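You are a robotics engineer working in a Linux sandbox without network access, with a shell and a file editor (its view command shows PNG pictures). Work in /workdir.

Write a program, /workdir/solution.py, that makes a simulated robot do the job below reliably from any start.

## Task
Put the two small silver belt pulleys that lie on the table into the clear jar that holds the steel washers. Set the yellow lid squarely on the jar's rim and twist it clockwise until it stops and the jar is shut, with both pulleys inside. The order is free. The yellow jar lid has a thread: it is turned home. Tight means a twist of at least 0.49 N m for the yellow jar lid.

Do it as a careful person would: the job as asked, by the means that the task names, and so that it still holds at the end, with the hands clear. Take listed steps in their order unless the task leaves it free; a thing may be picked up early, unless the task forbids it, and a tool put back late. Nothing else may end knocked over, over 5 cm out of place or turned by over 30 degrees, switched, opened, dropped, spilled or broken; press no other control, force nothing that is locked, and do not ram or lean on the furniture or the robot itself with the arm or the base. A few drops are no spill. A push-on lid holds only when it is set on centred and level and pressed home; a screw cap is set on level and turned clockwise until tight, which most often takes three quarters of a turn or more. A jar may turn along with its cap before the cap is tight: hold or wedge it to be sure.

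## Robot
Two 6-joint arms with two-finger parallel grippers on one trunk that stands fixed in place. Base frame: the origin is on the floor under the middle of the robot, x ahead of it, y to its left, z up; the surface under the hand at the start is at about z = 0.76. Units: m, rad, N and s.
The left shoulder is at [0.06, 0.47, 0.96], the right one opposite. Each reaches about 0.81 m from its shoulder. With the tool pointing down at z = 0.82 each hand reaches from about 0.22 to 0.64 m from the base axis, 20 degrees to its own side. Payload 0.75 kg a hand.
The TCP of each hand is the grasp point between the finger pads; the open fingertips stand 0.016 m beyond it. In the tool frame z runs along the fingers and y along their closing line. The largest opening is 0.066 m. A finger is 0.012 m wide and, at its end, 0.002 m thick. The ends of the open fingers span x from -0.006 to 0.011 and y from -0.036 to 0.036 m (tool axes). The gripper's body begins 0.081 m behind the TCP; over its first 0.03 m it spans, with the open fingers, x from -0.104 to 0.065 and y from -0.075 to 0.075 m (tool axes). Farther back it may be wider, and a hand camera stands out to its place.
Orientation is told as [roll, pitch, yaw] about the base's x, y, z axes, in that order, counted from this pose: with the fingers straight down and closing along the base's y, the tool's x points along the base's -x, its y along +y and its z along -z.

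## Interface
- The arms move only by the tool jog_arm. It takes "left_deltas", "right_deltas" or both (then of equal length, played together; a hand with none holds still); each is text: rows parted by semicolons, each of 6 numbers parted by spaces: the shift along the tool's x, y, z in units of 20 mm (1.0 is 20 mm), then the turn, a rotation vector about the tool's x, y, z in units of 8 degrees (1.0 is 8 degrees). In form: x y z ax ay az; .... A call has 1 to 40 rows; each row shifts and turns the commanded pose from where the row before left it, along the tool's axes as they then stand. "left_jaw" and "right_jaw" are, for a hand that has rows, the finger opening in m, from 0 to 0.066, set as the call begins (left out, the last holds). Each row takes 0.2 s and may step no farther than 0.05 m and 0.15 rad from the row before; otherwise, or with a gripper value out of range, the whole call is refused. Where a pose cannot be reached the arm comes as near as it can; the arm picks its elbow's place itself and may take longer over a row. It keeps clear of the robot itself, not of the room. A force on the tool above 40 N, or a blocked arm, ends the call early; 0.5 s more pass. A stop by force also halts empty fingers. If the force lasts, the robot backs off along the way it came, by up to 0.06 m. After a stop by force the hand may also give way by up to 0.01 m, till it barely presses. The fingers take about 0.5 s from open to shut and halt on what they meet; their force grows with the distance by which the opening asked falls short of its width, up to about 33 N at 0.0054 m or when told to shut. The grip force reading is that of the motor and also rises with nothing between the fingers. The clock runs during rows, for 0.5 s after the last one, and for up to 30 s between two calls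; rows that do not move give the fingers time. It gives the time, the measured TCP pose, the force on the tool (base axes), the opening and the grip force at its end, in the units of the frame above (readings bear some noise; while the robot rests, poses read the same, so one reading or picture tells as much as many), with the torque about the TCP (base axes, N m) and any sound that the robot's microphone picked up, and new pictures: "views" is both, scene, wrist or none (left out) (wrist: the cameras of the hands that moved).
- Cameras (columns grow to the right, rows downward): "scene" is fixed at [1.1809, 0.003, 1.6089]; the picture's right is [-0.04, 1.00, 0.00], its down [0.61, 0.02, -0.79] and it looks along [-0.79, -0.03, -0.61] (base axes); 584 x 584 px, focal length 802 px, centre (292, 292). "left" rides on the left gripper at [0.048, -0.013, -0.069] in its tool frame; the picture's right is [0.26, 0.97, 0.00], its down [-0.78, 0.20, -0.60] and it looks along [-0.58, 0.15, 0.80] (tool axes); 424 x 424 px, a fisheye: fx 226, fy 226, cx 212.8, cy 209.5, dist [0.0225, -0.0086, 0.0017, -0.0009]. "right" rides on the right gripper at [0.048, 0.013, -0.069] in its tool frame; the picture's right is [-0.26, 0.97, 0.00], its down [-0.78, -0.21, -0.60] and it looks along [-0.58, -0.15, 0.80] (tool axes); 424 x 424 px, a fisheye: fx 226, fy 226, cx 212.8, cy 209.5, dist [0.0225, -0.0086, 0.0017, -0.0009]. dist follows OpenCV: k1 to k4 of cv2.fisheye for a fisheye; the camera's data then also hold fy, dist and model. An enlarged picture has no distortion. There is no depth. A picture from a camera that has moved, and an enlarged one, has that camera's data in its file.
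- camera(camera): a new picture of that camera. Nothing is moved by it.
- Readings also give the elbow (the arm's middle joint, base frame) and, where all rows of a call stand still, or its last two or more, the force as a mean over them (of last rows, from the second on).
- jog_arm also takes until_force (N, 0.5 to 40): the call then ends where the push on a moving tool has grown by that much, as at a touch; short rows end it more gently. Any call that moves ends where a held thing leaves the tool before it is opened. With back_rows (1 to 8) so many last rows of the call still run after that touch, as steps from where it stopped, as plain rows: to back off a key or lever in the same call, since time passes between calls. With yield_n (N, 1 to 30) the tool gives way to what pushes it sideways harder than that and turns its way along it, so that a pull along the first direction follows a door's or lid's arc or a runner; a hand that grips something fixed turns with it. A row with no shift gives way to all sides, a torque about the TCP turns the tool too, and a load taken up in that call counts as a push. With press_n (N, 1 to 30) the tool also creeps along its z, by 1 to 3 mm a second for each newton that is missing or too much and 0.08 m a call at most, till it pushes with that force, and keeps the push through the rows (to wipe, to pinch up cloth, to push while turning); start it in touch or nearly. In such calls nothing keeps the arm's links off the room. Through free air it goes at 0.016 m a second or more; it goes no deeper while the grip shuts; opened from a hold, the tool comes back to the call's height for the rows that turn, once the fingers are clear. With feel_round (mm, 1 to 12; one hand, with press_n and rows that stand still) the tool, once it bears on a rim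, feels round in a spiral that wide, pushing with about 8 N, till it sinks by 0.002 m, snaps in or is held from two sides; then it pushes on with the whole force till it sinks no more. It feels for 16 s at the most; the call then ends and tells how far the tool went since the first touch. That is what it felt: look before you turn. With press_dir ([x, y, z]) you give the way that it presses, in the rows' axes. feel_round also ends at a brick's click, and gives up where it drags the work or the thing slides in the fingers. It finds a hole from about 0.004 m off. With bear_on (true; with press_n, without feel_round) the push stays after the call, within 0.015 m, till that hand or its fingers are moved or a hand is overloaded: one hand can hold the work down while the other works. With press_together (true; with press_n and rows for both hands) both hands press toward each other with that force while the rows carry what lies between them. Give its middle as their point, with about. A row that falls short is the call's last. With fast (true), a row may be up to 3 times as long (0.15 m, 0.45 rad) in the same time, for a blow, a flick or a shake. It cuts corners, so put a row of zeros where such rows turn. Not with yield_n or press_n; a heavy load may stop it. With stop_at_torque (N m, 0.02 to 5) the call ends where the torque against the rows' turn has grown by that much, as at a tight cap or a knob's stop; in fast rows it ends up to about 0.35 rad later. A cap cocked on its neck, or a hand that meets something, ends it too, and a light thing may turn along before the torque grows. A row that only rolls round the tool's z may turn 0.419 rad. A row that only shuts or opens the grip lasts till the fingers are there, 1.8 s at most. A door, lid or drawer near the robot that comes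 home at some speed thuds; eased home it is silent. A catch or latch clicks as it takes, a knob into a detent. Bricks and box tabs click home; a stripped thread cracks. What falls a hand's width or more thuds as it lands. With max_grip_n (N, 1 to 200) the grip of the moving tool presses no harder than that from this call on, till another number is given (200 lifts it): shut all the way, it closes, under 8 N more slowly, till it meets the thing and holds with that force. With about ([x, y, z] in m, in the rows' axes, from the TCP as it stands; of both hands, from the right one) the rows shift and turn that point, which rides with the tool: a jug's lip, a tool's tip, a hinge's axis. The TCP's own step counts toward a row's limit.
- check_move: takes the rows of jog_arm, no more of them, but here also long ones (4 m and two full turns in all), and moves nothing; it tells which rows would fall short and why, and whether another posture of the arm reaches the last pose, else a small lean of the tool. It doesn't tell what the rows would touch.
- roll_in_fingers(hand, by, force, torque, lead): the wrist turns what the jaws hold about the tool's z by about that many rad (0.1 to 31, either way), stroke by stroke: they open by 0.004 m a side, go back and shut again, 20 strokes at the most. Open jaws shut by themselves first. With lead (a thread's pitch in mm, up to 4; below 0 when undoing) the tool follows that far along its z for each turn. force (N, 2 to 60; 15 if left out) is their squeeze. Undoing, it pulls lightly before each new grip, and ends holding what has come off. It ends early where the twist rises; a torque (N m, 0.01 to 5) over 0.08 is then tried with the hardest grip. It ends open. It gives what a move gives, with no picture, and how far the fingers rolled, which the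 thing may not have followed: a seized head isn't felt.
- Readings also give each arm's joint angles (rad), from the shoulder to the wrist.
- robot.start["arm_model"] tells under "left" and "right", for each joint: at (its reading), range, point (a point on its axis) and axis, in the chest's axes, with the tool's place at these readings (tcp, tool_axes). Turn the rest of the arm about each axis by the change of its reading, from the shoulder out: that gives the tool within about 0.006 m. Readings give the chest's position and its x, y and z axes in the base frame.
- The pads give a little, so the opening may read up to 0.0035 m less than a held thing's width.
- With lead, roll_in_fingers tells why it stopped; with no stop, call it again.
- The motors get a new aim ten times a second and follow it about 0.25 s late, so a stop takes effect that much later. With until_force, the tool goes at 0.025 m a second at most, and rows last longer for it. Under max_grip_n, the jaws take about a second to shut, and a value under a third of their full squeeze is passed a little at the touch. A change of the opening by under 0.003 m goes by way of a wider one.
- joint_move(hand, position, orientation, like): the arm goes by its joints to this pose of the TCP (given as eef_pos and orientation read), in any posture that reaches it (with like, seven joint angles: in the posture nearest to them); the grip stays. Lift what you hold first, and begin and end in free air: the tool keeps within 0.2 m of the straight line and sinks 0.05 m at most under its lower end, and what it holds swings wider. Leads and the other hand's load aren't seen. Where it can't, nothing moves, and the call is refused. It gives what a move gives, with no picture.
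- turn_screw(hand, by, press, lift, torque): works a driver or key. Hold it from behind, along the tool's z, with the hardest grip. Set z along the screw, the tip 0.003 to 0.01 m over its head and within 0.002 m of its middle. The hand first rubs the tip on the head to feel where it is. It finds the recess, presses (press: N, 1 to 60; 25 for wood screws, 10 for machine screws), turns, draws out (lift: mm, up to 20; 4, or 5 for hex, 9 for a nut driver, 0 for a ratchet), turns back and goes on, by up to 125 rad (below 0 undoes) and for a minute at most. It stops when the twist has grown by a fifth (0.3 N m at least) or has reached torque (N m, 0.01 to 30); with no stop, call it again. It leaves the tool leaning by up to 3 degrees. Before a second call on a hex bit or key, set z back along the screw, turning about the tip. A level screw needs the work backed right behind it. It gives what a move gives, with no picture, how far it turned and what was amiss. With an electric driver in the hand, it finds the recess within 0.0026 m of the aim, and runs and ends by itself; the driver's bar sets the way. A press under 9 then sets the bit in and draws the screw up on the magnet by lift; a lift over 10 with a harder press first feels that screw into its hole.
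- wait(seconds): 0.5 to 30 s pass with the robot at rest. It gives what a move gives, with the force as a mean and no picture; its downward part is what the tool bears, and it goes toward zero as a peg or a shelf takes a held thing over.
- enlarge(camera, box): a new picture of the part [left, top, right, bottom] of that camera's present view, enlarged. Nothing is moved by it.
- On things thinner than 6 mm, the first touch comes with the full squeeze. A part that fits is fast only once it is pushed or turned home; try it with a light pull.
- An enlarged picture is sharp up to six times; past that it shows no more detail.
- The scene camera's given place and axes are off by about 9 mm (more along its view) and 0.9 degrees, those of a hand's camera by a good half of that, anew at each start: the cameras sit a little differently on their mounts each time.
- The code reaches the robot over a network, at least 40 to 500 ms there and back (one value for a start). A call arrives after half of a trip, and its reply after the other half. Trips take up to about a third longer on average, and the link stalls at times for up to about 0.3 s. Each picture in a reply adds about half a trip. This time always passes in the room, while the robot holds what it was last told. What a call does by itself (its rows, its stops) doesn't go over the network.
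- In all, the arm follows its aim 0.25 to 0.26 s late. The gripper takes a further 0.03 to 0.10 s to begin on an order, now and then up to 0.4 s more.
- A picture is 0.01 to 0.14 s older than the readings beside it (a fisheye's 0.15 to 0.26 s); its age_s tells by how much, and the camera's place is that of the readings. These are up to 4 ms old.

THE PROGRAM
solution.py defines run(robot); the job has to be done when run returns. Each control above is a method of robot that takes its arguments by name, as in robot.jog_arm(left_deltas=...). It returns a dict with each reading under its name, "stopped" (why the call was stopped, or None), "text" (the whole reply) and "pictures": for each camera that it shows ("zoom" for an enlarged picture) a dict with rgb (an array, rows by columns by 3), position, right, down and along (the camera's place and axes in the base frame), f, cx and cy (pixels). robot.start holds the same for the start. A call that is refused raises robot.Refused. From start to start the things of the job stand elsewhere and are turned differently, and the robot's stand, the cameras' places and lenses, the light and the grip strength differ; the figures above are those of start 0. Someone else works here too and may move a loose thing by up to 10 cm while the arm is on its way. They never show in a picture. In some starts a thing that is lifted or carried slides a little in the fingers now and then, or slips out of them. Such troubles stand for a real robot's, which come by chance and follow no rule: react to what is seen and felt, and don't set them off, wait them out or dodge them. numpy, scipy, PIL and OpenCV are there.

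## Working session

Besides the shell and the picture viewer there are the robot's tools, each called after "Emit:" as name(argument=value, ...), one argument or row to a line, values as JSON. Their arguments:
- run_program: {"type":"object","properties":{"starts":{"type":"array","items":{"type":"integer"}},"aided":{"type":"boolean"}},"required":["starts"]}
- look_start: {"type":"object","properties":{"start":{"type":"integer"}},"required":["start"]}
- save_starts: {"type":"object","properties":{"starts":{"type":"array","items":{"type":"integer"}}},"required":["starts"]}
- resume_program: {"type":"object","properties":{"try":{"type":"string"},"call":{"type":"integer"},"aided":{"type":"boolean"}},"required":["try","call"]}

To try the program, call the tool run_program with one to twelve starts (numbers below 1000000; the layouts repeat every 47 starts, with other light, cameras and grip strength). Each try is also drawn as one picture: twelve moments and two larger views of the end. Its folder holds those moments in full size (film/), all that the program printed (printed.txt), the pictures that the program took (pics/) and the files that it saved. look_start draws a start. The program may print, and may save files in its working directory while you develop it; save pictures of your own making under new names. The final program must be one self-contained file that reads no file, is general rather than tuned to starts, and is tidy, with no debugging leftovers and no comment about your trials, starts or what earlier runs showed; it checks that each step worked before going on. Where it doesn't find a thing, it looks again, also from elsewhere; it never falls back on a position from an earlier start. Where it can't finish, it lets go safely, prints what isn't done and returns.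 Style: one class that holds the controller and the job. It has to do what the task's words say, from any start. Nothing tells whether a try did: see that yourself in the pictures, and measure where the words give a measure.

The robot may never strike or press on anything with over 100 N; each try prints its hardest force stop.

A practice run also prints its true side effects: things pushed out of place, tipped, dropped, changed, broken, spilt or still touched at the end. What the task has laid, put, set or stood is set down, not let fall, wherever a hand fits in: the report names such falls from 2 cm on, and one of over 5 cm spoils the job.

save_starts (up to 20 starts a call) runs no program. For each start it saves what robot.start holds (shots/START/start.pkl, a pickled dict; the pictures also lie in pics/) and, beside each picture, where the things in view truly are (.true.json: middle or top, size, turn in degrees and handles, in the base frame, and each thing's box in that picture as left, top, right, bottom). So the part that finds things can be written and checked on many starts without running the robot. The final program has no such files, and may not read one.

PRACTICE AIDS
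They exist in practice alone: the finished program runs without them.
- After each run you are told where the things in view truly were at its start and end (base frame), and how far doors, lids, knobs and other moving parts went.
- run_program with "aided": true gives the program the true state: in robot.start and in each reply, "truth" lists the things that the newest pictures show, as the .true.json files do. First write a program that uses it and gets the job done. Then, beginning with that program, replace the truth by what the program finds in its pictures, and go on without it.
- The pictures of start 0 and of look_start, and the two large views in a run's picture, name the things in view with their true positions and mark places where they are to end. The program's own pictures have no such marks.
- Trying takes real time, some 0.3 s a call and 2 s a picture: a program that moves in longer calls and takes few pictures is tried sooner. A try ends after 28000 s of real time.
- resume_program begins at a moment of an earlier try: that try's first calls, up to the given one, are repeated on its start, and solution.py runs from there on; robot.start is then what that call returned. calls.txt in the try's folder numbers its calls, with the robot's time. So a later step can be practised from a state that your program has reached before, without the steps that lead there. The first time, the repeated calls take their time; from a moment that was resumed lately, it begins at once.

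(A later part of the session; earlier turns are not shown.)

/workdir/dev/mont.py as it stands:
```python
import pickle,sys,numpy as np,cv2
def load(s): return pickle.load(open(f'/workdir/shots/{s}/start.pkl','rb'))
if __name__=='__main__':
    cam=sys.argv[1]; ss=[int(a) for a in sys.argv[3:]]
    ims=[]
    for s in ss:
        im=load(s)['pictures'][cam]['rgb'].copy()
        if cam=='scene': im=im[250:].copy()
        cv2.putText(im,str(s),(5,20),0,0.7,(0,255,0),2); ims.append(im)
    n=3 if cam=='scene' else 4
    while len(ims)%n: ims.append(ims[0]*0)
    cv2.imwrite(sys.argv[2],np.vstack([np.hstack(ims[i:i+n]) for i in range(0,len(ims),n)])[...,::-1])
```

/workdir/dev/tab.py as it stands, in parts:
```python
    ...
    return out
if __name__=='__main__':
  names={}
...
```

```bash
cd /workdir/dev; cat ../shots/4/pics/000_scene.true.json; echo; cat ../shots/7/pics/000_scene.true.json; echo; cat ../shots/24/pics/000_scene.true.json; echo; cat ../shots/3/pics/000_scene.true.json; python3 -c "
from mont import *
ims=[load(s)['pictures']['scene']['rgb'] for s in (3,4,7,11,22,24)]
cv2.imwrite('m.png',np.vstack([np.hstack(ims[:3]),np.hstack(ims[3:])])[...,::-1])
"
```

```text
{"time_s": 0.0, "things": [{"name": "belt pulley", "centre": [0.532, 0.733, 0.768], "size": [0.018, 0.018, 0.016], "yaw": -147.0, "tilt": 0, "foot_top_z": [0.76, 0.776], "box": [276, 510, 291, 528]}, {"name": "washer jar", "centre": [0.511, 0.496, 0.808], "size": [0.058, 0.058, 0.096], "yaw": -173.0, "tilt": 0, "foot_top_z": [0.76, 0.856], "box": [275, 302, 317, 368]}, {"name": "belt pulley", "centre": [0.505, 0.584, 0.768], "size": [0.018, 0.018, 0.016], "yaw": 76.0, "tilt": 0, "foot_top_z": [0.76, 0.776], "box": [296, 398, 309, 415]}, {"name": "steel washer", "centre": [0.51, 0.496, 0.774], "size":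 [0.038, 0.038, 0.003], "yaw": -113.0, "tilt": 0, "foot_top_z": [0.773, 0.776], "box": [284, 334, 310, 359]}, {"name": "steel washer", "centre": [0.511, 0.496, 0.771], "size": [0.038, 0.038, 0.003], "yaw": -133.0, "tilt": 0, "foot_top_z": [0.77, 0.773], "box": [283, 342, 307, 360]}]}
{"time_s": 0.0, "things": [{"name": "belt pulley", "centre": [0.557, -0.516, 0.768], "size": [0.018, 0.018, 0.016], "yaw": 76.0, "tilt": 0, "foot_top_z": [0.76, 0.776], "box": [318, 449, 330, 464]}, {"name": "washer jar", "centre": [0.519, -0.648, 0.808], "size": [0.058, 0.058, 0.096], "yaw": -136.0, "tilt": 0, "foot_top_z": [0.76, 0.856], "box": [208, 428, 252, 489]}, {"name": "belt pulley", "centre": [0.633, -0.486, 0.768], "size": [0.018, 0.018, 0.016], "yaw": -123.0, "tilt": 0, "foot_top_z": [0.76, 0.776], "box": [359, 487, 373, 503]}]}
{"time_s": 0.0, "things": [{"name": "belt pulley", "centre": [0.368, 0.451, 0.768], "size": [0.018, 0.018, 0.016], "yaw": 89.0, "tilt": 0, "foot_top_z": [0.76, 0.776], "box": [458, 434, 471, 449]}, {"name": "washer jar", "centre": [0.296, 0.191, 0.808], "size": [0.058, 0.058, 0.096], "yaw": 85.0, "tilt": 0, "foot_top_z": [0.76, 0.856], "box": [342, 304, 375, 360]}, {"name": "belt pulley", "centre": [0.413, 0.426, 0.768], "size": [0.018, 0.018, 0.016], "yaw": 136.0, "tilt": 0, "foot_top_z": [0.76, 0.776], "box": [430, 443, 442, 459]}, {"name": "flux remover bottle trigger", "centre": [0.59, -0.509, 0.94], "handles": [[0.593, -0.515, 0.935]], "moves": "turns", "axis": [0.94, 0.34, 0.0], "pivot": [0.589, -0.505, 0.963], "now": -0.0, "shut_open": [0.0, 20.0]}, {"name": "flux remover bottle", "centre": [0.58, -0.48, 0.872], "size": [0.099, 0.052, 0.225], "yaw": 110.0, "tilt": 0, "foot_top_z": [0.76, 0.985], "box": [0, 192, 39, 293]}, {"name": "sponge", "centre":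 [0.57, -0.32, 0.776], "corners": [[0.606, -0.36, 0.763], [0.593, -0.271, 0.763], [0.534, -0.28, 0.777], [0.547, -0.369, 0.789]], "top_z": 0.792, "box": [37, 286, 95, 329]}, {"name": "circuit board", "centre": [0.69, -0.4, 0.767], "size": [0.08, 0.056, 0.014], "yaw": -94.0, "tilt": 0, "foot_top_z": [0.76, 0.774], "box": [0, 316, 15, 338]}, {"name": "yellow sticky flag", "centre": [0.585, 0.448, 0.777], "size": [0.056, 0.021, 0.0], "yaw": 85.0, "tilt": 0, "foot_top_z": [0.777, 0.777], "box": [367, 513, 407, 546]}, {"name": "circuit board", "centre": [0.69, -0.29, 0.767], "size": [0.08, 0.056, 0.014], "yaw": -84.0, "tilt": 0, "foot_top_z": [0.76, 0.774], "box": [0, 333, 50, 369]}, {"name": "marker pen", "centre": [0.56, -0.15, 0.769], "size": [0.135, 0.02, 0.018], "yaw": -78.0, "tilt": 0, "foot_top_z": [0.76, 0.778], "box": [95, 329, 159, 360]}]}
{"time_s": 0.0, "things": [{"name": "belt pulley", "centre": [0.431, 0.699, 0.768], "size": [0.018, 0.018, 0.016], "yaw": -162.0, "tilt": 0, "foot_top_z": [0.76, 0.776], "box": [432, 230, 445, 244]}, {"name": "washer jar", "centre": [0.502, 0.44, 0.808], "size": [0.058, 0.058, 0.096], "yaw": 19.0, "tilt": 0, "foot_top_z": [0.76, 0.856], "box": [277, 312, 317, 357]}, {"name": "belt pulley", "centre": [0.537, 0.624, 0.768], "size": [0.018, 0.018, 0.016], "yaw": -55.0, "tilt": 0, "foot_top_z": [0.76, 0.776], "box": [413, 310, 426, 323]}, {"name": "steel washer", "centre": [0.503, 0.44, 0.774], "size": [0.038, 0.038, 0.003], "yaw": 79.0, "tilt": 0, "foot_top_z": [0.773, 0.776], "box": [285, 324, 310, 348]}, {"name": "yellow jar lid", "centre": [0.622, 0.523, 0.775], "size": [0.053, 0.053, 0.03], "yaw": -45.0, "tilt": 0, "foot_top_z": [0.76, 0.79], "box": [360, 374, 398, 412]}]}
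```

View /workdir/dev/m.png

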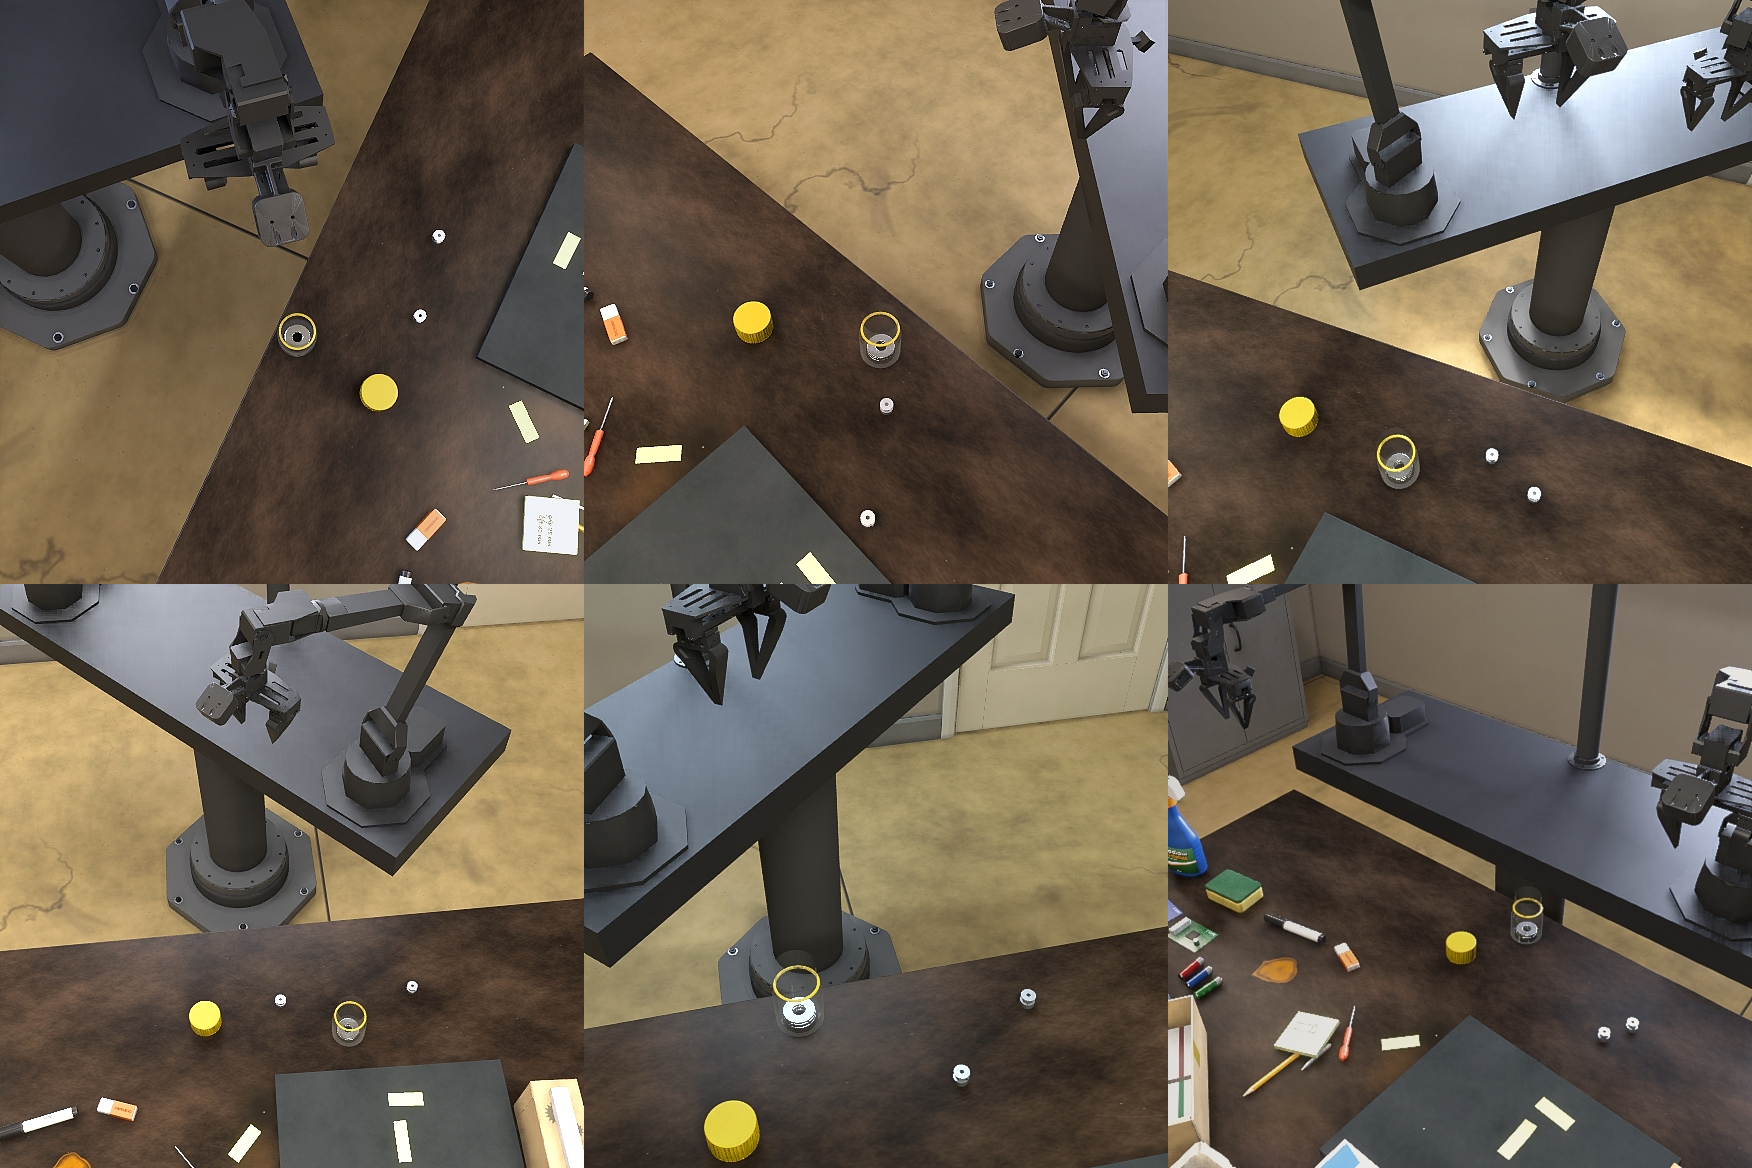

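Emit:
look_start(
  start=4,
)

```text
time: 0.0
left_eef_pos: [0.2768, 0.3488, 1.079]
left_orientation: [0.003, 0.005, -0.002]
left_wrist_force: [-0.9, -0.4, -0.4]
left_wrist_torque: [0.03, -0.06, -0.03]
left_opening: 0.0659
left_gripper_force: 0.0
left_joint angles: [0.508, -0.36, 0.0, 1.873, 0.0, 1.635, 0.506]
left_elbow: [0.0157, 0.4959, 1.2652]
right_eef_pos: [0.3962, -0.4709, 1.0366]
right_orientation: [-0.002, 0.009, -0.005]
right_wrist_force: [-0.3, 0.0, 0.3]
right_wrist_torque: [-0.01, -0.04, 0.0]
right_opening: 0.066
right_gripper_force: 0.0
right_joint angles: [-0.002, -0.068, 0.0, 1.73, -0.002, 1.491, 0.003]
right_elbow: [0.0976, -0.4709, 1.2655]
chest position: [0.0001, 0.0001, 0.9599]
chest axes: [[1.0, 0.0, 0.0], [0.0, 1.0, 0.0], [0.0, 0.0, 1.0]]
pictures: runs/004_start4/pics/000_scene.png, runs/004_start4/pics/000_right.png, runs/004_start4/pics/000_left.png
```

```bash
cd /workdir; cat > dev/base.py <<'E'
import pickle, numpy as np, cv2
from scipy.spatial.transform import Rotation as Rot
R0=np.diag([-1.,1,-1])
def rmat(o): return Rot.from_euler('xyz',o).as_matrix()@R0
def rpy(R): return Rot.from_matrix(R@R0).as_euler('xyz')
class B:
    def __init__(s,robot):
        s.r=robot; s.last=robot.start; s.log=[('start',{},robot.start)]
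    def call(s,name,**k):
        o=getattr(s.r,name)(**k); s.log.append((name,k,o))
        if 'left_eef_pos' in o: s.last=o
        return o
    def pos(s,h): return np.array(s.last[h+'_eef_pos'])
    def rot(s,h): return rmat(s.last[h+'_orientation'])
    def show(s,h,tag=''):
        l=s.last
        print(len(s.log)-1,tag,'t',l['time'],l[h+'_eef_pos'],l[h+'_orientation'],'F',l[h+'_wrist_force'],'T',l[h+'_wrist_torque'],'o',l[h+'_opening'],l[h+'_gripper_force'],l['stopped'])
    def rows(s,h,p,R,step=0.03,ang=0.14):
        p0,Rc=s.pos(h),s.rot(h)
        rv=Rot.from_matrix(Rc.T@R).as_rotvec(); d=np.array(p)-p0
        n=int(max(1,np.ceil(np.linalg.norm(d)/step),np.ceil(np.linalg.norm(rv)/ang)))
        out=[]
        for i in range(n):
            out.append(np.r_[Rc.T@d/n/0.02,np.degrees(rv/n)/8]); Rc=Rc@Rot.from_rotvec(rv/n).as_matrix()
        return out
    def jog(s,h,rows,jaw=None,**k):
        k[h+'_deltas']='; '.join(' '.join('%.5f'%v for v in r) for r in rows)
        if jaw is not None: k[h+'_jaw']=jaw
        return s.call('jog_arm',**k)
    def go(s,h,p,R=None,step=0.03,still=0,**k):
        if R is None: R=s.rot(h)
        o=s.jog(h,s.rows(h,p,R,step)+[np.zeros(6)]*still,**k); s.show(h,'go %s'%np.round(p,4)); return o
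    def save(s): pickle.dump(s.log,open('log.pkl','wb'))
E
cat dev/base.py > solution.py; cat >> solution.py <<'E'
def run(robot):
    b=B(robot)
    try:
        o=b.call('enlarge',camera='scene',box=[150,385,260,495]); print(o['text'],o.keys(),{k:v for k,v in o['pictures']['zoom'].items() if k!='rgb'},o['pictures']['zoom']['rgb'].shape)
        h='right'
        b.go(h,[0.40,-0.15,0.95],R0)
        print(b.last['text'])
        b.jog(h,[np.zeros(6)]); b.show(h,'zero')
        b.jog(h,[np.zeros(6)]); b.show(h,'zero')
        b.go(h,[0.40,-0.15,0.95],R0,views='both')
        print(b.last['truth'])
        b.go(h,[0.44,-0.128,0.90],R0)
        b.go(h,[0.44,-0.128,0.90],R0,views='both')
        o=b.call('enlarge',camera='right',box=[140,90,340,290]); print(o['text'],{k:v for k,v in o['pictures']['zoom'].items() if k!='rgb'},o['pictures']['zoom']['rgb'].shape)
        b.go(h,[0.483,-0.128,0.90],R0)
        b.go(h,[0.483,-0.128,0.90],R0,views='both')
        b.jog(h,[np.zeros(6)]*3,jaw=0.018,views='both');b.show(h)
        b.call('enlarge',camera='scene',box=[110,280,310,480])
        b.jog(h,[np.zeros(6)]*3,jaw=0.0,views='both');b.show(h)
        b.call('enlarge',camera='right',box=[140,90,300,250])
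        for i in range(6):
            b.jog(h,[[0.05,0,0,0,0,0]]); b.show(h,'1mm x')
        for i in range(6):
            b.jog(h,[[-0.05,0,0,0,0,0]]); b.show(h,'-1mm x')
        for i in range(6):
            b.jog(h,[[0,0,-0.05,0,0,0]]); b.show(h,'1mm up')
        for i in range(6):
            b.jog(h,[[0,0,0.05,0,0,0]]); b.show(h,'1mm dn')
        b.go(h,[0.315,-0.07,0.92],R0,jaw=0.04)
        b.go(h,[0.315,-0.07,0.82],R0)
        b.go(h,[0.315,-0.07,0.82],R0,views='both')
        b.call('enlarge',camera='right',box=[140,90,300,250])
    finally: b.save()
E
```

```text
(no output)
```

Emit:
run_program(
  starts=[0],
  aided=true,
)

```text
start 0: the program ran to its end; ended at 38 s after 42 calls; force stops 0; side effects: none; picture: runs/005_start0/film.png
truly, at the start (base frame, m): belt pulley middle [0.388, 0.098, 0.768], turned -167.0 degrees; washer jar middle [0.483, -0.128, 0.808], turned -8.0 degrees; belt pulley middle [0.315, -0.07, 0.768], turned 61.0 degrees; yellow jar lid middle [0.41, -0.17, 0.775], turned -90.0 degrees; steel washer middle [0.484, -0.128, 0.774], turned 52.0 degrees; steel washer middle [0.483, -0.128, 0.771], turned 32.0 degrees; steel washer middle [0.484, -0.128, 0.768], turned 12.0 degrees; steel washer middle [0.483, -0.128, 0.765], turned -8.0 degrees; eraser middle [0.55, -0.32, 0.766], turned -110.0 degrees; yellow sticky flag middle [0.624, -0.118, 0.76], turned 138.0 degrees; yellow sticky flag middle [0.585, 0.148, 0.777], turned 85.0 degrees
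truly, at the end (base frame, m): belt pulley middle [0.388, 0.098, 0.768], turned -167.0 degrees; washer jar middle [0.483, -0.128, 0.808], turned -8.0 degrees; belt pulley middle [0.315, -0.07, 0.768], turned 61.0 degrees; yellow jar lid middle [0.41, -0.17, 0.775], turned -90.0 degrees; steel washer middle [0.483, -0.128, 0.771], turned 32.0 degrees; steel washer middle [0.484, -0.128, 0.774], turned 52.0 degrees; steel washer middle [0.483, -0.128, 0.765], turned -8.0 degrees; steel washer middle [0.484, -0.128, 0.768], turned 12.0 degrees; yellow sticky flag middle [0.624, -0.118, 0.76], turned 138.0 degrees; eraser middle [0.55, -0.32, 0.766], turned -110.0 degrees; yellow sticky flag middle [0.585, 0.148, 0.777], turned 85.0 degrees; small screwdriver middle [0.663, -0.194, 0.767], turned -53.0 degrees; yellow sticky flag middle [0.649, 0.131, 0.779], turned 178.0 degrees; black board middle [0.684, 0.124, 0.768], turned -92.0 degrees; sticky note pad middle [0.71, -0.239, 0.769], turned -70.0 degrees
0.1, -0.8, -2.8] T [0.23, -0.14, -0.03] o 0.0 25.1 None
23 -1mm x t 20.3 [0.4803, -0.1292, 0.8911] [-0.011, 0.016, 0.002] F [-12.5, -9.5, -5.2] T [0.29, -0.24, 0.0] o 0.0 25.4 None
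24 -1mm x t 21.2 [0.4815, -0.1281, 0.8935] [-0.007, 0.011, 0.002] F [-17.3, -12.8, -5.0] T [0.28, -0.24, -0.04] o 0.0 25.6 None
25 -1mm x t 22.0 [0.4817, -0.128, 0.8939] [-0.007, 0.011, 0.002] F [-16.1, -12.7, -3.8] T [0.29, -0.24, -0.06] o 0.0 25.8 None
26 -1mm x t 22.9 [0.483, -0.1279, 0.8965] [-0.003, 0.007, 0.002] F [-20.8, -15.2, -3.7] T [0.29, -0.22, -0.05] o 0.0 25.4 None
27 1mm up t 23.7 [0.4836, -0.1277, 0.8989] [-0.004, 0.005, 0.0] F [-21.5, -15.9, -4.4] T [0.27, -0.21, -0.06] o 0.0 25.5 None
28 1mm up t 24.6 [0.4839, -0.1277, 0.8991] [-0.002, 0.005, 0.001] F [-11.8, -8.4, -1.8] T [0.18, -0.13, -0.04] o 0.0 25.6 None
29 1mm up t 25.4 [0.4837, -0.1282, 0.8992] [-0.003, 0.007, 0.001] F [-19.0, -14.9, -4.1] T [0.27, -0.24, -0.03] o 0.0 25.2 None
30 1mm up t 26.3 [0.4836, -0.1281, 0.9001] [-0.005, 0.007, -0.001] F [-20.1, -15.4, -5.0] T [0.28, -0.23, -0.03] o 0.0 25.6 None
31 1mm up t 27.1 [0.4836, -0.1281, 0.9006] [-0.005, 0.007, -0.001] F [-19.6, -15.6, -4.4] T [0.24, -0.25, -0.06] o 0.0 25.8 None
32 1mm up t 27.9 [0.4839, -0.1282, 0.901] [-0.005, 0.009, -0.001] F [-19.0, -13.6, -4.3] T [0.28, -0.3, -0.04] o 0.0 25.1 None
33 1mm dn t 28.8 [0.4841, -0.1281, 0.9012] [-0.005, 0.007, -0.001] F [-14.1, -10.6, -2.8] T [0.13, -0.06, -0.08] o 0.0 25.1 None
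34 1mm dn t 29.6 [0.4843, -0.1281, 0.9013] [-0.005, 0.007, -0.001] F [-11.9, -8.9, -1.7] T [0.01, 0.07, -0.02] o 0.0 25.8 None
35 1mm dn t 30.5 [0.4847, -0.1278, 0.9012] [-0.004, 0.005, 0.0] F [3.8, 2.2, 3.1] T [-0.21, 0.29, -0.06] o 0.0 25.0 None
36 1mm dn t 31.3 [0.4848, -0.1278, 0.9011] [-0.002, 0.005, 0.0] F [-2.0, -2.7, 2.3] T [-0.19, 0.33, -0.05] o 0.0 25.3 None
37 1mm dn t 32.2 [0.4851, -0.1276, 0.901] [-0.002, 0.004, 0.0] F [-2.4, -1.6, 3.2] T [-0.2, 0.32, -0.07] o 0.0 25.6 None
38 1mm dn t 33.0 [0.4852, -0.1274, 0.9008] [-0.002, 0.004, 0.0] F [-0.9, -0.5, 2.1] T [-0.15, 0.29, -0.03] o 0.0 25.5 None
39 go [ 0.315 -0.07   0.92 ] t 35.1 [0.3174, -0.0728, 0.9055] [-0.024, 0.009, 0.004] F [12.0, 18.0, 0.3] T [-0.23, 0.29, 0.0] o 0.0399 0.0 None
40 go [ 0.315 -0.07   0.82 ] t 36.3 [0.3185, -0.065, 0.8383] [0.031, -0.023, -0.005] F [3.4, 4.3, 5.1] T [-0.27, 0.06, 0.07] o 0.0399 0.1 None
41 go [ 0.315 -0.07   0.82 ] t 37.3 [0.3147, -0.0692, 0.8192] [0.007, -0.001, 0.0] F [3.9, 4.5, 5.9] T [-0.32, 0.1, 0.03] o 0.0399 0.1 None
```

```bash
cd /workdir/runs/005_start0; ls -R . | head -80; cat printed.txt | cut -c1-420| head -90; cat calls.txt | cut -c1-150| head -10
```

```text
.:
calls.txt
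film
film.png
log.pkl
pics
printed.txt
solution.py

./film:
00_0s.png
01_4s.png
02_7s.png
03_9s.png
04_10s.png
05_12s.png
06_18s.png
07_23s.png
08_28s.png
09_33s.png
10_37s.png
11_38s.png

./pics:
000_left.json
000_left.png
000_right.json
000_right.png
000_scene.json
000_scene.png
001_zoom.json
001_zoom.png
005_right.json
005_right.png
005_scene.json
005_scene.png
007_right.json
007_right.png
007_scene.json
007_scene.png
008_zoom.json
008_zoom.png
010_right.json
010_right.png
010_scene.json
010_scene.png
011_right.json
011_right.png
011_scene.json
011_scene.png
012_zoom.json
012_zoom.png
013_right.json
013_right.png
013_scene.json
013_scene.png
014_zoom.json
014_zoom.png
045_right.json
045_right.png
045_scene.json
045_scene.png
046_zoom.json
046_zoom.png
5.31 times; it has an f, cx and cy of its own dict_keys(['stopped', 'text', '5.31 times; it has an f, cx and cy of its own', 'truth', 'pictures']) {'position': array([1.1809, 0.003 , 1.6089]), 'right': array([-0.0403,  0.9992,  0.    ]), 'down': array([ 0.6066,  0.0245, -0.7946]), 'along': array([-0.794 , -0.032 , -0.6071]), 'f': 4259.3, 'cx': 753.9, 'cy': -493.7, 'age_s': 0.065} (584, 584, 3)
2 go [ 0.4  -0.15  0.95] t 1.8 [0.3967, -0.152, 0.9521] [-0.007, 0.009, 0.002] F [-14.1, -12.6, -2.9] T [-0.26, 0.25, -0.03] o 0.066 0.1 None
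time: 1.8
left_eef_pos: [0.2839, 0.0601, 1.0991]
left_orientation: [0.012, 0.007, 0.0]
left_wrist_force: [-2.9, 6.1, -6.0]
left_wrist_torque: [-0.35, -0.19, 0.0]
left_opening: 0.0659
left_gripper_force: 0.2
left_joint angles: [1.07, 0.456, 0.0, 0.791, 0.002, 1.909, 1.07]
left_elbow: [0.1484, 0.3057, 1.2021]
right_eef_pos: [0.3967, -0.152, 0.9521]
right_orientation: [-0.007, 0.009, 0.002]
right_wrist_force: [-14.1, -12.6, -2.9]
right_wrist_torque: [-0.26, 0.25, -0.03]
right_opening: 0.066
right_gripper_force: 0.1
right_joint angles: [0.757, 0.4, 0.0, 1.377, 0.002, 1.377, 0.754]
right_elbow: [0.1853, -0.3502, 1.2131]
right joints allow a turn about the tool's z of: [2.269, -3.665]
chest position: [-0.0001, 0.0003, 0.9598]
chest axes: [[1.0, 0.0, 0.0], [0.0, 1.0, 0.0], [0.0, 0.0, 1.0]]
3 zero t 2.7 [0.3974, -0.1513, 0.9518] [-0.005, 0.007, 0.002] F [-13.5, -12.4, -3.5] T [-0.3, 0.23, 0.01] o 0.066 0.0 None
4 zero t 3.5 [0.3976, -0.1511, 0.952] [-0.005, 0.007, 0.002] F [-12.9, -10.4, -2.2] T [-0.23, 0.16, -0.03] o 0.066 0.1 None
5 go [ 0.4  -0.15  0.95] t 4.4 [0.4001, -0.1494, 0.9507] [0.002, -0.003, 0.002] F [-9.1, -8.9, -1.1] T [-0.17, 0.34, -0.05] o 0.066 0.0 None
[{'name': 'belt pulley', 'centre': [0.388, 0.098, 0.768], 'size': [0.018, 0.018, 0.016], 'yaw': -167.0, 'tilt': 0, 'foot_top_z': [0.76, 0.776]}, {'name': 'washer jar', 'centre': [0.483, -0.128, 0.808], 'size': [0.058, 0.058, 0.096], 'yaw': -8.0, 'tilt': 0, 'foot_top_z': [0.76, 0.856]}, {'name': 'belt pulley', 'centre': [0.315, -0.07, 0.768], 'size': [0.018, 0.018, 0.016], 'yaw': 61.0, 'tilt': 0, 'foot_top_z': [0.76, 
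6 go [ 0.44  -0.128  0.9  ] t 5.8 [0.4393, -0.1293, 0.8995] [0.002, 0.0, -0.007] F [-15.3, -13.4, -0.8] T [-0.27, 0.21, 0.01] o 0.066 0.1 None
7 go [ 0.44  -0.128  0.9  ] t 6.6 [0.4421, -0.1266, 0.8997] [0.007, -0.004, 0.0] F [-17.1, -15.2, -2.5] T [0.18, -0.29, -0.01] o 0.066 0.0 None
1.75 times; it has an f, cx and cy of its own {'position': array([ 0.3944, -0.1156,  0.969 ]), 'right': array([0.2553, 0.9668, 0.0075]), 'down': array([ 0.7731, -0.2089,  0.5989]), 'along': array([ 0.5806, -0.1472, -0.8008]), 'f': 395.7, 'cx': 146.2, 'cy': 259.4, 'age_s': 0.195} (424, 424, 3)
9 go [ 0.483 -0.128  0.9  ] t 8.1 [0.4817, -0.1266, 0.9] [-0.004, 0.003, 0.002] F [-21.5, -16.3, -4.4] T [0.25, -0.12, -0.07] o 0.066 0.1 None
10 go [ 0.483 -0.128  0.9  ] t 8.9 [0.4839, -0.1275, 0.8998] [-0.004, 0.003, 0.002] F [-19.0, -14.7, -2.6] T [0.27, -0.19, -0.11] o 0.066 0.0 None
11  t 10.5 [0.4853, -0.1282, 0.9] [0.0, 0.003, 0.002] F [1.2, 2.1, 4.0] T [-0.26, 0.24, -0.03] o 0.0179 0.1 None
13  t 12.3 [0.4855, -0.1283, 0.8999] [0.0, 0.003, 0.002] F [-14.6, -11.3, -2.0] T [0.21, -0.14, -0.03] o 0.0 25.8 None
15 1mm x t 13.6 [0.4856, -0.1283, 0.8999] [0.0, 0.003, 0.002] F [-1.1, -0.9, 2.9] T [0.01, 0.07, 0.02] o 0.0 25.4 None
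16 1mm x t 14.4 [0.4847, -0.1289, 0.8975] [-0.002, 0.005, 0.002] F [13.7, 9.0, 3.8] T [-0.13, 0.35, 0.01] o 0.0 25.0 None
17 1mm x t 15.2 [0.4842, -0.129, 0.8966] [-0.003, 0.007, 0.002] F [11.3, 9.5, 4.4] T [-0.13, 0.33, 0.05] o 0.0 25.3 None
18 1mm x t 16.1 [0.4832, -0.1294, 0.894] [-0.007, 0.01, 0.002] F [15.6, 11.9, 3.9] T [-0.12, 0.37, 0.01] o 0.0 24.9 None
19 1mm x t 16.9 [0.4818, -0.13, 0.8909] [-0.009, 0.014, 0.002] F [17.7, 13.9, 2.8] T [-0.16, 0.31, 0.05] o 0.0 25.4 None
20 1mm x t 17.8 [0.4808, -0.1289, 0.8911] [-0.009, 0.014, 0.002] F [16.5, 13.3, 2.3] T [-0.14, 0.35, 0.04] o 0.0 25.1 None
21 -1mm x t 18.6 [0.4806, -0.1289, 0.891] [-0.011, 0.014, 0.002] F [14.0, 12.2, 2.8] T [-0.14, 0.34, 0.02] o 0.0 25.4 None
22 -1mm x t 19.5 [0.4805, -0.1289, 0.8909] [-0.011, 0.014, 0.002] F [0.1, -0.8, -2.8] T [0.23, -0.14, -0.03] o 0.0 25.1 None
23 -1mm x t 20.3 [0.4803, -0.1292, 0.8911] [-0.011, 0.016, 0.002] F [-12.5, -9.5, -5.2] T [0.29, -0.24, 0.0] o 0.0 25.4 None
24 -1mm x t 21.2 [0.4815, -0.1281, 0.8935] [-0.007, 0.011, 0.002] F [-17.3, -12.8, -5.0] T [0.28, -0.24, -0.04] o 0.0 25.6 None
25 -1mm x t 22.0 [0.4817, -0.128, 0.8939] [-0.007, 0.011, 0.002] F [-16.1, -12.7, -3.8] T [0.29, -0.24, -0.06] o 0.0 25.8 None
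26 -1mm x t 22.9 [0.483, -0.1279, 0.8965] [-0.003, 0.007, 0.002] F [-20.8, -15.2, -3.7] T [0.29, -0.22, -0.05] o 0.0 25.4 None
27 1mm up t 23.7 [0.4836, -0.1277, 0.8989] [-0.004, 0.005, 0.0] F [-21.5, -15.9, -4.4] T [0.27, -0.21, -0.06] o 0.0 25.5 None
28 1mm up t 24.6 [0.4839, -0.1277, 0.8991] [-0.002, 0.005, 0.001] F [-11.8, -8.4, -1.8] T [0.18, -0.13, -0.04] o 0.0 25.6 None
29 1mm up t 25.4 [0.4837, -0.1282, 0.8992] [-0.003, 0.007, 0.001] F [-19.0, -14.9, -4.1] T [0.27, -0.24, -0.03] o 0.0 25.2 None
30 1mm up t 26.3 [0.4836, -0.1281, 0.9001] [-0.005, 0.007, -0.001] F [-20.1, -15.4, -5.0] T [0.28, -0.23, -0.03] o 0.0 25.6 None
31 1mm up t 27.1 [0.4836, -0.1281, 0.9006] [-0.005, 0.007, -0.001] F [-19.6, -15.6, -4.4] T [0.24, -0.25, -0.06] o 0.0 25.8 None
32 1mm up t 27.9 [0.4839, -0.1282, 0.901] [-0.005, 0.009, -0.001] F [-19.0, -13.6, -4.3] T [0.28, -0.3, -0.04] o 0.0 25.1 None
33 1mm dn t 28.8 [0.4841, -0.1281, 0.9012] [-0.005, 0.007, -0.001] F [-14.1, -10.6, -2.8] T [0.13, -0.06, -0.08] o 0.0 25.1 None
34 1mm dn t 29.6 [0.4843, -0.1281, 0.9013] [-0.005, 0.007, -0.001] F [-11.9, -8.9, -1.7] T [0.01, 0.07, -0.02] o 0.0 25.8 None
35 1mm dn t 30.5 [0.4847, -0.1278, 0.9012] [-0.004, 0.005, 0.0] F [3.8, 2.2, 3.1] T [-0.21, 0.29, -0.06] o 0.0 25.0 None
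36 1mm dn t 31.3 [0.4848, -0.1278, 0.9011] [-0.002, 0.005, 0.0] F [-2.0, -2.7, 2.3] T [-0.19, 0.33, -0.05] o 0.0 25.3 None
37 1mm dn t 32.2 [0.4851, -0.1276, 0.901] [-0.002, 0.004, 0.0] F [-2.4, -1.6, 3.2] T [-0.2, 0.32, -0.07] o 0.0 25.6 None
38 1mm dn t 33.0 [0.4852, -0.1274, 0.9008] [-0.002, 0.004, 0.0] F [-0.9, -0.5, 2.1] T [-0.15, 0.29, -0.03] o 0.0 25.5 None
39 go [ 0.315 -0.07   0.92 ] t 35.1 [0.3174, -0.0728, 0.9055] [-0.024, 0.009, 0.004] F [12.0, 18.0, 0.3] T [-0.23, 0.29, 0.0] o 0.0399 0.0 None
40 go [ 0.315 -0.07   0.82 ] t 36.3 [0.3185, -0.065, 0.8383] [0.031, -0.023, -0.005] F [3.4, 4.3, 5.1] T [-0.27, 0.06, 0.07] o 0.0399 0.1 None
41 go [ 0.315 -0.07   0.82 ] t 37.3 [0.3147, -0.0692, 0.8192] [0.007, -0.001, 0.0] F [3.9, 4.5, 5.9] T [-0.32, 0.1, 0.03] o 0.0399 0.1 None
1 0.1 s enlarge
2 1.8 s jog_arm
3 2.7 s jog_arm
4 3.5 s jog_arm
5 4.4 s jog_arm
6 5.8 s jog_arm
7 6.6 s jog_arm
8 6.9 s enlarge
9 8.1 s jog_arm
10 8.9 s jog_arm
```

View /workdir/runs/005_start0/film.png

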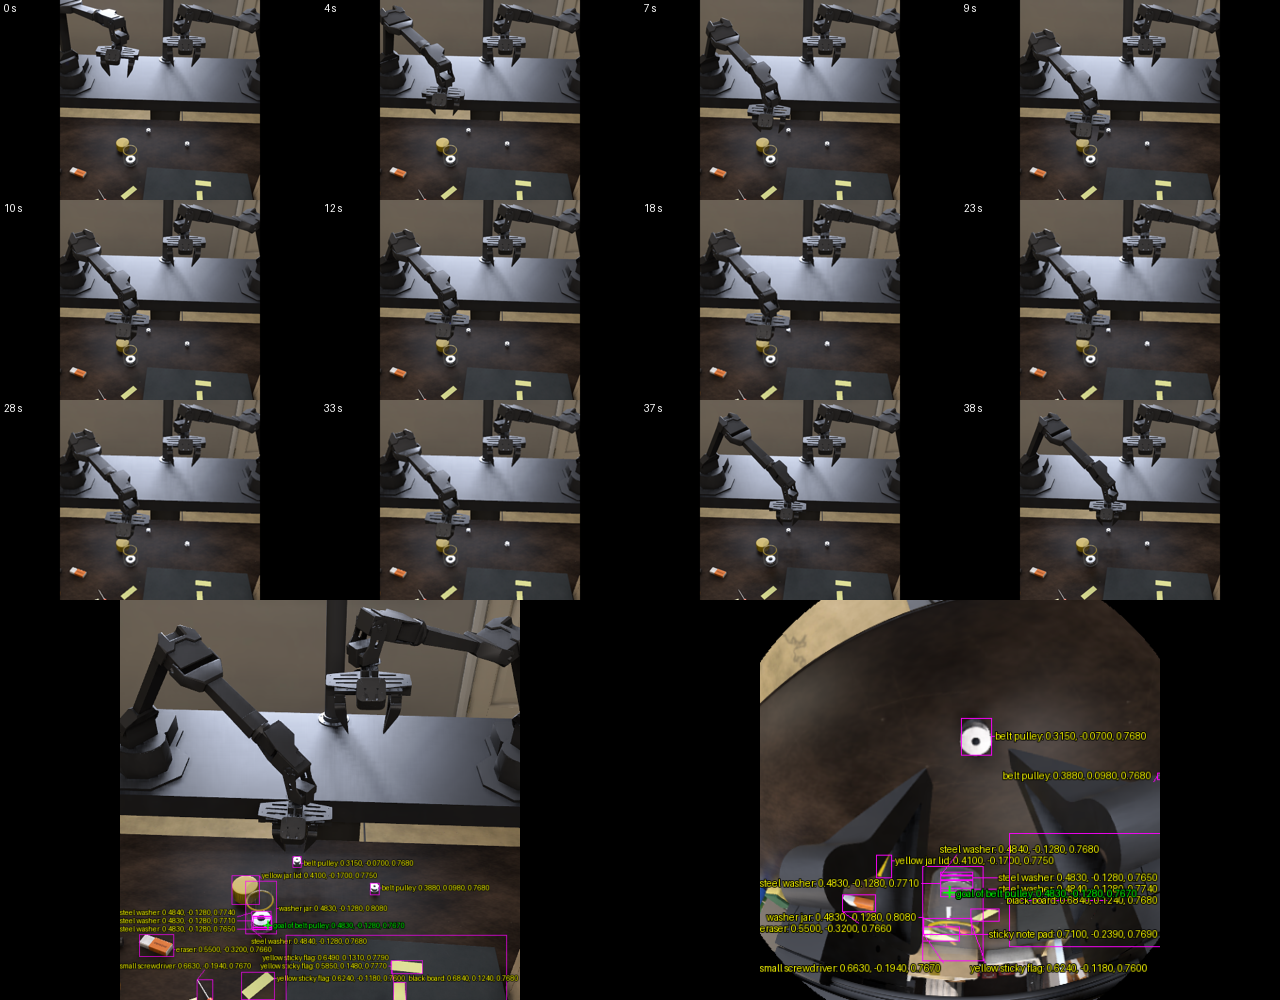

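```bash
cd /workdir; cat > dev/m2.py <<'E'
import sys,cv2,numpy as np,os
def mont(files,out='/workdir/dev/m.png',n=3,S=584):
    ims=[]
    for f in files:
        im=cv2.imread(f) if isinstance(f,str) else f
        im=cv2.resize(im,(S,S),interpolation=cv2.INTER_CUBIC if im.shape[0]<S else cv2.INTER_AREA)
        if isinstance(f,str): cv2.putText(im,os.path.basename(f),(5,18),0,0.55,(0,255,0),1)
        ims.append(im)
    while len(ims)%n: ims.append(ims[0]*0)
    cv2.imwrite(out,np.vstack([np.hstack(ims[i:i+n]) for i in range(0,len(ims),n)]))
if __name__=='__main__': mont(sys.argv[3:],n=int(sys.argv[1]),S=int(sys.argv[2]))
E
cd runs/005_start0/pics; python3 /workdir/dev/m2.py 3 540 001_zoom.png 005_right.png 007_right.png 008_zoom.png 010_right.png 011_right.png 012_zoom.png 014_zoom.png 046_zoom.png
```

```text
(no output)
```

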